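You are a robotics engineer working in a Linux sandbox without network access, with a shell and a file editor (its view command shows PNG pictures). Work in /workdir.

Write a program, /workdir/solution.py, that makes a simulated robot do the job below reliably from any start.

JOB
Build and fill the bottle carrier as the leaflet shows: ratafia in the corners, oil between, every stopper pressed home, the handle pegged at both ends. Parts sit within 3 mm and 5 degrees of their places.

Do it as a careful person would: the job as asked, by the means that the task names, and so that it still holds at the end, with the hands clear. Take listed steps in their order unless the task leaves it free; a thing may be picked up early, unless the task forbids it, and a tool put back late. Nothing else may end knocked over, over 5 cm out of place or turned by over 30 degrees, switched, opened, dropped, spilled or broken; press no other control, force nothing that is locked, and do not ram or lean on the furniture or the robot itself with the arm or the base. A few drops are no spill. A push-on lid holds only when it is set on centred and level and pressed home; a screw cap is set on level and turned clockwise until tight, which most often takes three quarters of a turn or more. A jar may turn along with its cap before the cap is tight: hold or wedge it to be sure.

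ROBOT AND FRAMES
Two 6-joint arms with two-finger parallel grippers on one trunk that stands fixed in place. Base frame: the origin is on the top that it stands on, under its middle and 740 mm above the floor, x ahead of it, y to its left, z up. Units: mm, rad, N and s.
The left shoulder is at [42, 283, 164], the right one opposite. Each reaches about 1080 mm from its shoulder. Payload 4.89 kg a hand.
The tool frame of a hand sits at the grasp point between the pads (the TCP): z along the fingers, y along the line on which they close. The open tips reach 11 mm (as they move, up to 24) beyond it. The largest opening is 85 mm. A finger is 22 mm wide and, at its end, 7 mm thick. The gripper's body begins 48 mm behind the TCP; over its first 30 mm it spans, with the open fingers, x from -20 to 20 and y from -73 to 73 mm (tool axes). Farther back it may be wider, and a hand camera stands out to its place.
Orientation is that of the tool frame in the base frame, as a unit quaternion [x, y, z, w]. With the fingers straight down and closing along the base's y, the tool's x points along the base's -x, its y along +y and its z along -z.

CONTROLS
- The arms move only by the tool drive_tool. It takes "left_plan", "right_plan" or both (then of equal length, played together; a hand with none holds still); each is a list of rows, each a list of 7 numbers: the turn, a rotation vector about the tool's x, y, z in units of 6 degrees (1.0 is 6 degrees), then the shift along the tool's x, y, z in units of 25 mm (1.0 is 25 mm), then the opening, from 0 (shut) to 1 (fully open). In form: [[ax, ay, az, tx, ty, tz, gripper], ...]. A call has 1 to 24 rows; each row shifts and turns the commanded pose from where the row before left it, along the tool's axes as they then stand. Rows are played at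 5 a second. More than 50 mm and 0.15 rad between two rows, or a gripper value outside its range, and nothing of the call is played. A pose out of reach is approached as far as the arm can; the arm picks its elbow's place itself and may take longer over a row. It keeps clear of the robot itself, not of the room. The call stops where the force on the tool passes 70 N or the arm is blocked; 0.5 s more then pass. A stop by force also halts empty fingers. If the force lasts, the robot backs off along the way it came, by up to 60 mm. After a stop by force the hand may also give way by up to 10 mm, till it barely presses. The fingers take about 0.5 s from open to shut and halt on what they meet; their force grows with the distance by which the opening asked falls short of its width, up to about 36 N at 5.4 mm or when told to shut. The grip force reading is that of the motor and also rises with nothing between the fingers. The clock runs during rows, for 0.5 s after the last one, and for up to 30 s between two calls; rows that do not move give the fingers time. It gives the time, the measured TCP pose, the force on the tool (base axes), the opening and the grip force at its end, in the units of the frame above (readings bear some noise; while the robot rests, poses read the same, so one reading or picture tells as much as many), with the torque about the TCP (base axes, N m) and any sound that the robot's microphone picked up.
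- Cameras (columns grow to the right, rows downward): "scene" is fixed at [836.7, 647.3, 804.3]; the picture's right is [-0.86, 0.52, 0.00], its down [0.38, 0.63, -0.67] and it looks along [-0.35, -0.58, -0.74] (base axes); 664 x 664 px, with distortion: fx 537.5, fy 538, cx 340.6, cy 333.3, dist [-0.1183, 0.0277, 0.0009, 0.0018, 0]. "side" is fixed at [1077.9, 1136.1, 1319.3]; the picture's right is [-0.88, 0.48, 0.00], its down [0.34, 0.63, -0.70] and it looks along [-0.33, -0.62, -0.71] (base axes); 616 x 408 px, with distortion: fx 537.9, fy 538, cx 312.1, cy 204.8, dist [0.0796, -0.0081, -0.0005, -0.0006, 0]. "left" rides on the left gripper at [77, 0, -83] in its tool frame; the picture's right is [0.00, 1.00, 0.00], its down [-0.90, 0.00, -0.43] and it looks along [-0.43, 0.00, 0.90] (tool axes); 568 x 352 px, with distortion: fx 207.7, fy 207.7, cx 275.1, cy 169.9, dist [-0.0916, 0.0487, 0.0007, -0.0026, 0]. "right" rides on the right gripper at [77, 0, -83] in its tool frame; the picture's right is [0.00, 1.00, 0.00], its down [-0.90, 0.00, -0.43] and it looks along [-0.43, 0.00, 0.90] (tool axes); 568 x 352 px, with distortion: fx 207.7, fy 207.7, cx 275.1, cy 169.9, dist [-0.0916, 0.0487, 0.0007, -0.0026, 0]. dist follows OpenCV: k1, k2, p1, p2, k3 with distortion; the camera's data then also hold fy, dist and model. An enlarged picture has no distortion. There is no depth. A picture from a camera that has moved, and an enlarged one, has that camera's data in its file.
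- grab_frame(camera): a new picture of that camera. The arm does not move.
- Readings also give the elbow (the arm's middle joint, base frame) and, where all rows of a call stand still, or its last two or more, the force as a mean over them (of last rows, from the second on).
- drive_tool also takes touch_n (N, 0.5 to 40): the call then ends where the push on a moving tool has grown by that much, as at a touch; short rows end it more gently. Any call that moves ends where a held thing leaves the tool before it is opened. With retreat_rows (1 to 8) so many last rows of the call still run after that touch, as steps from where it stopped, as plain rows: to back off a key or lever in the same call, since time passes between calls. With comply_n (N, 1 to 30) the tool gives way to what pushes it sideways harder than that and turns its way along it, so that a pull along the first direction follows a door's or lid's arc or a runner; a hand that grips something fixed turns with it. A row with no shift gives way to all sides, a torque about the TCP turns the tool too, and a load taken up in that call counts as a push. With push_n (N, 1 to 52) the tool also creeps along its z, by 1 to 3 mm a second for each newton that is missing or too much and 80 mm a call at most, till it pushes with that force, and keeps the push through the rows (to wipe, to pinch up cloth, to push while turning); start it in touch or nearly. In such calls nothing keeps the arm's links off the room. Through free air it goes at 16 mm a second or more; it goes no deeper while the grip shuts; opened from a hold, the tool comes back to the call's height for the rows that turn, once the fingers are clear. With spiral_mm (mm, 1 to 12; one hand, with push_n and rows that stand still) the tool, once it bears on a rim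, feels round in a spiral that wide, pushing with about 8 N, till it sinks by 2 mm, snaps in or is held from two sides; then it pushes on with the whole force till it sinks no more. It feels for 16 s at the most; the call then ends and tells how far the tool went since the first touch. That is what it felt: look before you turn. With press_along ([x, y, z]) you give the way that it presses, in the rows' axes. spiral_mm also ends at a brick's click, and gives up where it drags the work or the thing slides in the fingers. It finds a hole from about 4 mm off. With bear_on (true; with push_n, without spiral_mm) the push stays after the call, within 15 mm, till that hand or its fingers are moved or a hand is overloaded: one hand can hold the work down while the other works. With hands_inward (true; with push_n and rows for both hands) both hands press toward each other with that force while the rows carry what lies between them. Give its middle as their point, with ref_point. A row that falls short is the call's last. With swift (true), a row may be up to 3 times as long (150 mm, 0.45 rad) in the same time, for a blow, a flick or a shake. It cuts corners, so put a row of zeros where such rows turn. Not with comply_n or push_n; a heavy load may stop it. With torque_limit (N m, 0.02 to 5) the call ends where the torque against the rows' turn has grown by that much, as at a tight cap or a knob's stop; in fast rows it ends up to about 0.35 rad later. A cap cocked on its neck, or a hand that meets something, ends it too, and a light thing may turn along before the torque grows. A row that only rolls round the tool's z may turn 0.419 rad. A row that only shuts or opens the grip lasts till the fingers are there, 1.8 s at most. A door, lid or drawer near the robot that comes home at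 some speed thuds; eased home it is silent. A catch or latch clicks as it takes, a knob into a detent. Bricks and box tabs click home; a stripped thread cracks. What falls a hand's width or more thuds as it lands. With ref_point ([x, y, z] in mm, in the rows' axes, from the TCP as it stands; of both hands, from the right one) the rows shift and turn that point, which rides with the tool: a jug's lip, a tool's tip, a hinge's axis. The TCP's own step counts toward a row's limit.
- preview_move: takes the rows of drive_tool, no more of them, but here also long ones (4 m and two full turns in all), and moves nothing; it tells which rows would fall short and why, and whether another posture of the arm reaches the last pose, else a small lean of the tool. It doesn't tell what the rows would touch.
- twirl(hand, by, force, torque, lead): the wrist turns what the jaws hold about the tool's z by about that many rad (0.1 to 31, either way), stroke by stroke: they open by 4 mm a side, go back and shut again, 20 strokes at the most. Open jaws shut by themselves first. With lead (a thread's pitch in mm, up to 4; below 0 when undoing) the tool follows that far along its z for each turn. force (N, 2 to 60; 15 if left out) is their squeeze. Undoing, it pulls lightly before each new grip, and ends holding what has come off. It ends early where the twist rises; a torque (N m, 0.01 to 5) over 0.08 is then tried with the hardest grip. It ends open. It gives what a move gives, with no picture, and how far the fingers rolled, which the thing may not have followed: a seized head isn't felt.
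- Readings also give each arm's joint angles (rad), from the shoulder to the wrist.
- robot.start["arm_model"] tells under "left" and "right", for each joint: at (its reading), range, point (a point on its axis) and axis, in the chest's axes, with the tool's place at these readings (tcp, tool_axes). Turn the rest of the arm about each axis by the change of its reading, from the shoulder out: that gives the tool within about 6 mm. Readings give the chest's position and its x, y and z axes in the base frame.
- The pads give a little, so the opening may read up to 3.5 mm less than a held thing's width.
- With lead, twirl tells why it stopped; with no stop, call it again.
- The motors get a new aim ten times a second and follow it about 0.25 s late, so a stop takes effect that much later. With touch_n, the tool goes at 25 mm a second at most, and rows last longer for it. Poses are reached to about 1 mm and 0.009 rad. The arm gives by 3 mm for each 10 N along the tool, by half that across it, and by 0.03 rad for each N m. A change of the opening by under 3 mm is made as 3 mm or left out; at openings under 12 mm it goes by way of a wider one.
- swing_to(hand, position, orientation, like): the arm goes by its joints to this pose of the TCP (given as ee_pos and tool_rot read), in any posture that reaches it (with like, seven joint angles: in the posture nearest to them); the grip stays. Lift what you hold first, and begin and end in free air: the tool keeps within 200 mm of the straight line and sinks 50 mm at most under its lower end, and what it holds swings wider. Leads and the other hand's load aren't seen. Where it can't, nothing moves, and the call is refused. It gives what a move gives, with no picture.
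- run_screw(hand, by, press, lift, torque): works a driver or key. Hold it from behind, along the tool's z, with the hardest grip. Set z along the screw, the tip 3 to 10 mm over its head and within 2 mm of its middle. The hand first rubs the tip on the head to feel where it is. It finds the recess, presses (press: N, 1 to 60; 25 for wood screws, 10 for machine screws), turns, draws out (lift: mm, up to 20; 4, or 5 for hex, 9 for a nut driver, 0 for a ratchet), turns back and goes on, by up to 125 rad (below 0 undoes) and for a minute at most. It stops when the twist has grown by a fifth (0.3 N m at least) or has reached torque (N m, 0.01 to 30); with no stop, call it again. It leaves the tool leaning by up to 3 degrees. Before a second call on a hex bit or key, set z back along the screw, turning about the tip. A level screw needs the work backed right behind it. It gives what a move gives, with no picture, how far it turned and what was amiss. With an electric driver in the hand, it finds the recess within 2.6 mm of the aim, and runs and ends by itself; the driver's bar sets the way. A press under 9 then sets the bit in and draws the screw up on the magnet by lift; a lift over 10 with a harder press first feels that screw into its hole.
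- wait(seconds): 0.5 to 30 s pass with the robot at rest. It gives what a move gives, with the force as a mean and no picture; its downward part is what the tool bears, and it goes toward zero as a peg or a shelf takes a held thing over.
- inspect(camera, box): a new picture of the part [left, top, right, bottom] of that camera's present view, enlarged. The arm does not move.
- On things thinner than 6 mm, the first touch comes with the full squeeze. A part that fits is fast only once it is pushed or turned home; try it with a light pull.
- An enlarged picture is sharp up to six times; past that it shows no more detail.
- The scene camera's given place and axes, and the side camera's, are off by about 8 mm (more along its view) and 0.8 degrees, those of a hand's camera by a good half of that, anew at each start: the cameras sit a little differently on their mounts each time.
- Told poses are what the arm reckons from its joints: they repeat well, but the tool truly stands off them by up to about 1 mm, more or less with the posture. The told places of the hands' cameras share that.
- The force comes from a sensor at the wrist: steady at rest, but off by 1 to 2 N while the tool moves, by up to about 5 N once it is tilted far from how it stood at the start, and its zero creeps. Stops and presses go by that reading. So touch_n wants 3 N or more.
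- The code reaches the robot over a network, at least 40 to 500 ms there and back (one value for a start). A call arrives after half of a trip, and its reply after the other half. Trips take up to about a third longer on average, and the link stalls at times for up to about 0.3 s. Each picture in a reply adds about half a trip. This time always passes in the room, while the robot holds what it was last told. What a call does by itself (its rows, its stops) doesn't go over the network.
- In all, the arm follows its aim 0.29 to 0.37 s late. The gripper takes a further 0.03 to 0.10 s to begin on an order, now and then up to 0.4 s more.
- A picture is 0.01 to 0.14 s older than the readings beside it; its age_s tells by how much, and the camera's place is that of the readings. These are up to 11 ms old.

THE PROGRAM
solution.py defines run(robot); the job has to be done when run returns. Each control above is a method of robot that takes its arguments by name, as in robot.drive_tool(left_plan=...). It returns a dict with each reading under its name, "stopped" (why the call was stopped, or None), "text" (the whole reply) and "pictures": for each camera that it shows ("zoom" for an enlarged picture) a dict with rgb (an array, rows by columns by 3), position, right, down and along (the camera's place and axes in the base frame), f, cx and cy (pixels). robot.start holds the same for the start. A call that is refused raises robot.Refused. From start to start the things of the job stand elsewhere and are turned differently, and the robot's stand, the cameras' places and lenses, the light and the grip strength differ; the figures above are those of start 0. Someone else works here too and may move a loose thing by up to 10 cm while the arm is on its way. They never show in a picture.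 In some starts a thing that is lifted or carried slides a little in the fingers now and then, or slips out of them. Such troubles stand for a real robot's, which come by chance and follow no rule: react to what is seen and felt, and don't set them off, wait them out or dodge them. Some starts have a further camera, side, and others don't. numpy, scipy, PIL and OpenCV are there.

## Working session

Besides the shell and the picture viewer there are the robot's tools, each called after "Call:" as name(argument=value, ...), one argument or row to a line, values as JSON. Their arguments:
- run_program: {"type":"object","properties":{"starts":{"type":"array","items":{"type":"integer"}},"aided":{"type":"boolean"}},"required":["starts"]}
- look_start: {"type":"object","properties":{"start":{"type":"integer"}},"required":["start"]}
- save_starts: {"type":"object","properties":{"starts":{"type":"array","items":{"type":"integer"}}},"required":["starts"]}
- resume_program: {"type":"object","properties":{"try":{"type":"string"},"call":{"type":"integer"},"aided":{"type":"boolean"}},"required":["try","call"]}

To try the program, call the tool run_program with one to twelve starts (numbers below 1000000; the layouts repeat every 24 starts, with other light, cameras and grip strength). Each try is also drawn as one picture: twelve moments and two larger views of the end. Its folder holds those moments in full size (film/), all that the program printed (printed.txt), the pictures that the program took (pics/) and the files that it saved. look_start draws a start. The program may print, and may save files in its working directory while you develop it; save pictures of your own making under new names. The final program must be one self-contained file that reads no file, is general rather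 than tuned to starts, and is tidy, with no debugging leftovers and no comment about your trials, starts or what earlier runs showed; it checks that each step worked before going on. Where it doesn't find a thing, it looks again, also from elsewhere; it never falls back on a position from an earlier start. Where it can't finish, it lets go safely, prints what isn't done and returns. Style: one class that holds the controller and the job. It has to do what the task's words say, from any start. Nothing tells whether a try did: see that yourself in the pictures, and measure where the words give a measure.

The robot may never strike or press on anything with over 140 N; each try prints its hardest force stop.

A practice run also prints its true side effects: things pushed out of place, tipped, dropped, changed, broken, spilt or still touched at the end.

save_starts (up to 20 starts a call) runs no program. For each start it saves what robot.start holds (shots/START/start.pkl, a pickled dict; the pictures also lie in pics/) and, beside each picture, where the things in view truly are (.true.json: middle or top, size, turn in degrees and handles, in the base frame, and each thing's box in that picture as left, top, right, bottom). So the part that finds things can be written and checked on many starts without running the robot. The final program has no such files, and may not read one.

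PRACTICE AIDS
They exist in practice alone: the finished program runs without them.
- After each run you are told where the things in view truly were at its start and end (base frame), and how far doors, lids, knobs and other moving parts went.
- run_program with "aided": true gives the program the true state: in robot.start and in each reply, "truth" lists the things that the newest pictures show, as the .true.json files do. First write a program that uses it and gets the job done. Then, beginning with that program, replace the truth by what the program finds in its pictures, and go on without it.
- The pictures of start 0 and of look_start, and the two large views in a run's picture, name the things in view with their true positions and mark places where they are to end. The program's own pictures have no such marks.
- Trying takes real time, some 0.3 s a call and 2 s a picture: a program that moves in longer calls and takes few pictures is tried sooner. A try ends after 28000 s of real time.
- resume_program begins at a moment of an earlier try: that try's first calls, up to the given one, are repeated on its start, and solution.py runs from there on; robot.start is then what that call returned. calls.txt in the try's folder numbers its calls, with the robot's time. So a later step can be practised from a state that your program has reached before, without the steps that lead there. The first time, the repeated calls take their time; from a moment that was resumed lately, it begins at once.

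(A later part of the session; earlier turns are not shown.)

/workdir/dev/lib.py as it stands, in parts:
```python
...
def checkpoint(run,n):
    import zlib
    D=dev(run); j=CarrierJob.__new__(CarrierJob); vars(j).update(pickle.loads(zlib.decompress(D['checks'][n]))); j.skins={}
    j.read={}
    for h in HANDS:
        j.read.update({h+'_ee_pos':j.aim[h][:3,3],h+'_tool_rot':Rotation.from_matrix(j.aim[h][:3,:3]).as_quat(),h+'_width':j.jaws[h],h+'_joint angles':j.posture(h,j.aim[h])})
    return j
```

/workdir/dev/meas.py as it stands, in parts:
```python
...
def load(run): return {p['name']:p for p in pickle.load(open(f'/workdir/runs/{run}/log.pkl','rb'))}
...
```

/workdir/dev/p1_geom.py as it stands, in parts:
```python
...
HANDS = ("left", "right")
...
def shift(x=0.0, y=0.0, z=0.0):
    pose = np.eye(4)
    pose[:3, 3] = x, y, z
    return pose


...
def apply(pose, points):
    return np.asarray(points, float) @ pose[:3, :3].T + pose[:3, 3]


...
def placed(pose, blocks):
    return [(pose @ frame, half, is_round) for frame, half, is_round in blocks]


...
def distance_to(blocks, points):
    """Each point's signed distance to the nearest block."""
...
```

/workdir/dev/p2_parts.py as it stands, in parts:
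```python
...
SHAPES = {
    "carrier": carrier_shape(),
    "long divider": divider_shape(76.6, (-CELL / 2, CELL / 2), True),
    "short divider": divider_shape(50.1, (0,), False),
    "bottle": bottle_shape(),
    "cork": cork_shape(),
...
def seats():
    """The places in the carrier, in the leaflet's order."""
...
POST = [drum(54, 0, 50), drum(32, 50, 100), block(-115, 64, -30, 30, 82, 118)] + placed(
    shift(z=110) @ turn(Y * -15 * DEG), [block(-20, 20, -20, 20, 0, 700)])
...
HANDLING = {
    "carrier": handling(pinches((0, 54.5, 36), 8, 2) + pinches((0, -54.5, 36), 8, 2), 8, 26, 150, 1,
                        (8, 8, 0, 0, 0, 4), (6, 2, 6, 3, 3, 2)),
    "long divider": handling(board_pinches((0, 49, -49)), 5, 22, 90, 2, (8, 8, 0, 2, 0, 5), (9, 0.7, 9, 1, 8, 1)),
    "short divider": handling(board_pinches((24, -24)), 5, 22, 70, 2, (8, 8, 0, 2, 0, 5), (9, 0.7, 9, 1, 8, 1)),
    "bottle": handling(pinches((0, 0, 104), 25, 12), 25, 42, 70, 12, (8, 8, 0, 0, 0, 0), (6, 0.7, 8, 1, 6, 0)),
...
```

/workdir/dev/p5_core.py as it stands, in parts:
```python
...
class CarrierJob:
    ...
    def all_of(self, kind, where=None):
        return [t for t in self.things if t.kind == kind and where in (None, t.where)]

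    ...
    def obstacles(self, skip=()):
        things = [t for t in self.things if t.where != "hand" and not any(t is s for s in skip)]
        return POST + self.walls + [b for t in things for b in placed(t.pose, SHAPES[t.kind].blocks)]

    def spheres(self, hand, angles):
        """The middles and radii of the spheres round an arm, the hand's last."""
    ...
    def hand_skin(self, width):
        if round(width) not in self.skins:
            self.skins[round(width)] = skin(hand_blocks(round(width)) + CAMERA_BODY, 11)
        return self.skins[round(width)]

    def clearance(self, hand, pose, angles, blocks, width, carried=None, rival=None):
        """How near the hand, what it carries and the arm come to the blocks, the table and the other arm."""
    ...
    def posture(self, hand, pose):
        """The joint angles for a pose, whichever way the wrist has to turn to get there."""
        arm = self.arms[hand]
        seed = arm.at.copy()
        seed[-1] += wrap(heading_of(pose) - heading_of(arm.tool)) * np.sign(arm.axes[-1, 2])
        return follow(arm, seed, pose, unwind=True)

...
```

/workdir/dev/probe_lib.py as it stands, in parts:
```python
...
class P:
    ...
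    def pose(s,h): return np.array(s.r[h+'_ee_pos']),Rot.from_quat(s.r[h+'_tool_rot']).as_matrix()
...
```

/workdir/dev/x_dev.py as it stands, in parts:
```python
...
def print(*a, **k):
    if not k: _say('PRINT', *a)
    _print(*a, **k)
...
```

```bash
cd /workdir; cut -c1-230 runs/020_start3/log.txt | grep -v '^  *[~^F]' | head -50
```

```text
1026.7 #455 CHECK
1037.1 #458   fit0 carrier [0] sh 0.94 n 270 d [0.1 -0.3 0.0] [0.0 0.0 0.1] (437.1 38.1 0.0|92.5 t0.0)
1040.8 #460   fit1 other [1] sh 0.77 n 37 d [0.8 -0.2 0.0] [0.0 0.0 0.0] (432.3 145.9 36.0|-87.5 t0.0)
1040.8 #460   fit2 peg [1] sh 0.86 n 37 d [0.0 0.1 0.2] [-0.0 0.2 0.2] (431.2 182.6 35.2|-87.4 t0.4)
1045.5 #462   settle  [-0.58 0.37 0.22] [0.34 0.02 -0.02]
1045.5 #462   short 25.61
1050.2 #463   drive left {'touch_n': 4} w None -> 18.0 (431.2 160.4 54.7|92.1 t25.3) F [-1.7 3.8 -0.2] stopped in row 19 (left hand): the force on the tool changed by as much as was asked; the  
1050.2 #463   short 1.68
1050.2 #463 PRINT peg short 4 1.682927657396072
1050.2 #464   short 1.68
1052.4 #465   drive left {'touch_n': 8} w None -> 18.0 (431.4 159.5 55.1|92.1 t25.3) F [-1.7 2.4 -0.6] stopped in row 4 (left hand): the force on the tool changed by as much as was asked; the c 
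1052.4 #465   short 0.78
1052.4 #465 PRINT peg short 8 0.776249124519218
1052.4 #466   short 0.78
1054.8 #467   drive left {'touch_n': 15} w None -> 18.0 (431.5 155.4 55.1|92.1 t25.0) F [-2.4 9.8 1.1]  
1054.8 #467   short -3.22
1054.8 #467 PRINT peg short 15 -3.2222723923800505
1054.8 #468   short -3.22
1057.2 #469   drive left {'touch_n': 25} w None -> 18.0 (432.0 150.3 55.3|92.2 t25.1) F [-2.7 10.3 3.1]  
1057.2 #469   short -8.38
1057.2 #469 PRINT peg short 25 -8.383456335932438
1059.8 #471   drive left {} w 30 -> 29.9 (432.1 150.3 55.2|92.2 t25.0) F [-1.9 3.2 0.1]  
1062.1 #472 CHECK
1062.1 #472 Traceback (most recent call last):
    j.work()
    self.fill(seat)
    r = old(s, *a, **k)
    raise Trouble(f"no {seat.kind} can be reached")
<run_path>.Trouble: no peg can be reached
```

```bash
cd /workdir; cat > /tmp/t.py <<'E'
exec(open('/workdir/dev/lib.py').read())
np.set_printoptions(precision=2,suppress=True)
j=checkpoint('020',472)
def why(j,hand,pose,width,skip=()):
    q=j.posture(hand,pose)
    if q is None: return 'no IK'
    out=[]
    pts=apply(pose,j.hand_skin(width)); m,r=j.spheres(hand,q); L=slice(0,-6)
    for name,bl in [('post',POST),('walls',j.walls)]+[(t.kind,placed(t.pose,SHAPES[t.kind].blocks)) for t in j.things if t.where!='hand' and not any(t is s for s in skip)]:
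        a,b=distance_to(bl,pts).min(),(distance_to(bl,m[L])-r[L]).min()-2
        if min(a,b)<10: out.append(f'{name} hand {a:.1f} arm {b:.1f}')
    return f'{q} all {j.clearance(hand,pose,q,j.obstacles(skip),width):.1f} '+'; '.join(out)
seat=j.seats[-1]
peg=j.all_of('peg','table')[0]
for h in HANDS:
    for g in HANDLING['peg'].grasps:
        print(h,'grasp',why(j,h,peg.pose@g,32,[peg]))
        print(h,'put  ',why(j,h,j.carrier.pose@seat.pose@g,26))
        print(h,'put30',why(j,h,j.carrier.pose@seat.pose@shift(-30)@g,26))
E
python3 /tmp/t.py
```

```text
left grasp [0.5  0.62 0.   1.6  1.96 1.93 2.22] all 5.5 carrier hand 5.5 arm 75.7
left put   [0.82 0.68 0.   1.39 1.73 1.85 2.48] all 1.7 carrier hand 1.7 arm 104.0; handle hand 7.3 arm 41.9
left put30 [0.84 0.74 0.   1.28 1.67 1.84 2.5 ] all 31.4 
left grasp [0.46 0.57 0.   1.68 2.09 1.82 2.14] all 8.2 carrier hand 8.6 arm 81.9; bottle hand 8.2 arm 58.5
left put   [0.78 0.61 0.   1.51 1.89 1.77 2.42] all -3.8 carrier hand 1.1 arm 100.9; handle hand -3.8 arm 20.4
left put30 [0.81 0.66 0.   1.41 1.85 1.76 2.45] all 23.4 
right grasp [ 0.47  0.65  0.    1.68  2.5   1.17 -1.17] all -1.9 carrier hand 5.5 arm 75.7; handle hand 64.1 arm -1.9
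right put   [ 0.24  0.23  0.    2.27  2.59  1.14 -1.35] all 1.7 carrier hand 1.7 arm 103.8; handle hand 7.3 arm 41.9
right put30 [ 0.17  0.19  0.    2.3   2.56  1.14 -1.43] all 31.4 
right grasp [ 0.51  0.66  0.    1.61  2.39  1.3  -1.14] all 8.2 carrier hand 8.6 arm 81.9; bottle hand 8.2 arm 58.5
right put   [ 0.32  0.23  0.    2.21  2.52  1.29 -1.28] all -3.8 carrier hand 1.1 arm 100.9; handle hand -3.8 arm 20.4
right put30 [ 0.25  0.19  0.    2.25  2.51  1.28 -1.35] all 23.4 
```

```bash
cd /workdir; cat dev/lay.py; python3 - <<'E'
exec(open('/workdir/dev/lib.py').read())
print(truth_of(1))
import json
print(json.load(open('/workdir/shots/1/pics/000_scene.true.json')) if 0 else [t['name'] if isinstance(t,dict) and 'name' in t else t for t in json.load(open('/workdir/shots/1/pics/000_scene.true.json'))][:20])
E
```

```text
import json,glob,pickle,cv2,numpy as np
def things(s):
    th={}
    for f in glob.glob(f'/workdir/shots/{s}/pics/*.true.json'):
        for t in json.load(open(f))['things']:
            th[(t['name'],tuple(t['centre']))]=t
    return list(th.values())
if __name__=='__main__':
  W=np.full((6*230,4*480,3),255,np.uint8)
  for s in range(24):
    d=pickle.load(open(f'shots/{s}/start.pkl','rb'))
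    ox,oy=(s%4)*480,(s//4)*230
    P=lambda x,y:(int(ox+240+y*0.42),int(oy+(x-220)*0.42))
    cv2.rectangle(W,(ox,oy),(ox+480,oy+230),(0,0,0))
    cv2.putText(W,str(s)+('' if 'side' in d['pictures'] else ' noside'),(ox+5,oy+20),0,0.6,(0,0,0))
    for t in things(s):
        c=t['centre'];a=np.radians(t['yaw']);u=np.array([np.cos(a),np.sin(a)]);v=np.array([-u[1],u[0]])
        col={'small oil bottle':(0,180,180),'small ratafia bottle':(0,0,120),'handle peg':(255,0,0)}.get(t['name'],(0,100,0))
        if 'bottle' in t['name'] and 'small' in t['name'] or 'cork' in t['name']: cv2.circle(W,P(*c[:2]),int(t['size'][0]*.21),col,-1)
        else:
            pts=[P(*(c[:2]+u*i*t['size'][0]/2+v*j*t['size'][1]/2)) for i,j in((1,1),(1,-1),(-1,-1),(-1,1))]
            cv2.polylines(W,[np.array(pts)],True,col,1)
            if 'peg' in t['name']: cv2.line(W,P(*c[:2]),P(*(c[:2]+u*40)),col)
    print(s,d['pictures']['scene']['position'],len(things(s)),[ (t['name'],t['tilt']) for t in things(s) if t['tilt']],[ (t['centre'][:2],t['yaw']) for t in things(s) if 'wooden' in t['name']],set(tuple(t['size']) for t in things(s))==set(tuple(t['size']) for t in things(0)))
  cv2.imwrite('/tmp/lay.png',W)
[{'name': 'wooden bottle carrier', 'centre': [416.0, -70.0, 29.0], 'size': [200.0, 117.0, 58.0], 'yaw': 6.0, 'tilt': 0, 'foot_top_z': [0.0, 58.0], 'box': [-150, -91, 41, 69]}, {'name': 'long divider', 'centre': [383.0, -306.0, 37.0], 'size': [153.0, 5.0, 50.0], 'yaw': 73.0, 'tilt': 0, 'foot_top_z': [12.0, 62.0]}, {'name': 'short divider', 'centre': [469.0, -332.0, 37.0], 'size': [100.0, 5.0, 50.0], 'yaw': 73.0, 'tilt': 0, 'foot_top_z': [12.0, 62.0]}, {'name': 'short divider', 'centre': [426.0, -319.0, 37.0], 'size': [100.0, 5.0, 50.0], 'yaw': 73.0, 'tilt': 0, 'foot_top_z': [12.0, 62.0]}, {'name':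 'small ratafia bottle', 'centre': [419.0, -180.0, 63.0], 'size': [44.0, 44.0, 125.0], 'yaw': 90.0, 'tilt': 0, 'foot_top_z': [0.0, 125.0]}, {'name': 'small oil bottle', 'centre': [542.0, -291.0, 63.0], 'size': [44.0, 44.0, 125.0], 'yaw': 114.0, 'tilt': 0, 'foot_top_z': [0.0, 125.0]}, {'name': 'small ratafia bottle', 'centre': [541.0, -382.0, 63.0], 'size': [44.0, 44.0, 125.0], 'yaw': -135.0, 'tilt': 0, 'foot_top_z': [0.0, 125.0]}, {'name': 'small ratafia bottle', 'centre': [527.0, 74.0, 63.0], 'size': [44.0, 44.0, 125.0], 'yaw': 106.0, 'tilt': 0, 'foot_top_z': [0.0, 125.0], 'box': [-30, 47, 120, 96]}, {'name': 'small oil bottle', 'centre': [554.0, 233.0, 63.0], 'size': [44.0, 44.0, 125.0], 'yaw': 118.0, 'tilt': 0, 'foot_top_z': [0.0, 125.0], 'box': [162, 78, 223, 117]}, {'name': 'small ratafia bottle', 'centre': [627.0, 144.0, 63.0], 'size': [44.0, 44.0, 125.0], 'yaw': 111.0, 'tilt': 0, 'foot_top_z': [0.0, 125.0], 'box': [104, 125, 177, 177]}, {'name': 'carrier handle', 'centre': [474.0, 356.0, 100.0], 'size': [187.0, 22.0, 175.0], 'yaw': -173.0, 'tilt': 0, 'foot_top_z': [12.0, 187.0], 'box': [287, -25, 329, 131]}, {'name': 'handle peg', 'centre': [665.0, -59.0, 9.0], 'size': [39.0, 18.0, 18.0], 'yaw': -60.0, 'tilt': 0, 'foot_top_z': [0.0, 18.0], 'box': [41, 155, 66, 171]}, {'name': 'handle peg', 'centre': [612.0, 77.0, 9.0], 'size': [39.0, 18.0, 18.0], 'yaw': 55.0, 'tilt': 0, 'foot_top_z': [0.0, 18.0], 'box': [110, 124, 137, 142]}, {'name': 'cork stopper', 'centre': [457.0, 73.0, 21.0], 'size': [27.0, 27.0, 29.0], 'yaw': 101.0, 'tilt': 0, 'foot_top_z': [6.0, 35.0], 'box': [41, -6, 83, 30]}, {'name': 'cork stopper', 'centre': [447.0, 120.0, 21.0], 'size': [27.0, 27.0, 29.0], 'yaw': 101.0, 'tilt': 0, 'foot_top_z': [6.0, 35.0], 'box': [81, -12, 117, 22]}, {'name': 'cork stopper',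 'centre': [438.0, 167.0, 21.0], 'size': [27.0, 27.0, 29.0], 'yaw': 101.0, 'tilt': 0, 'foot_top_z': [6.0, 35.0], 'box': [120, -20, 152, 13]}]
['time_s', 'things']
```

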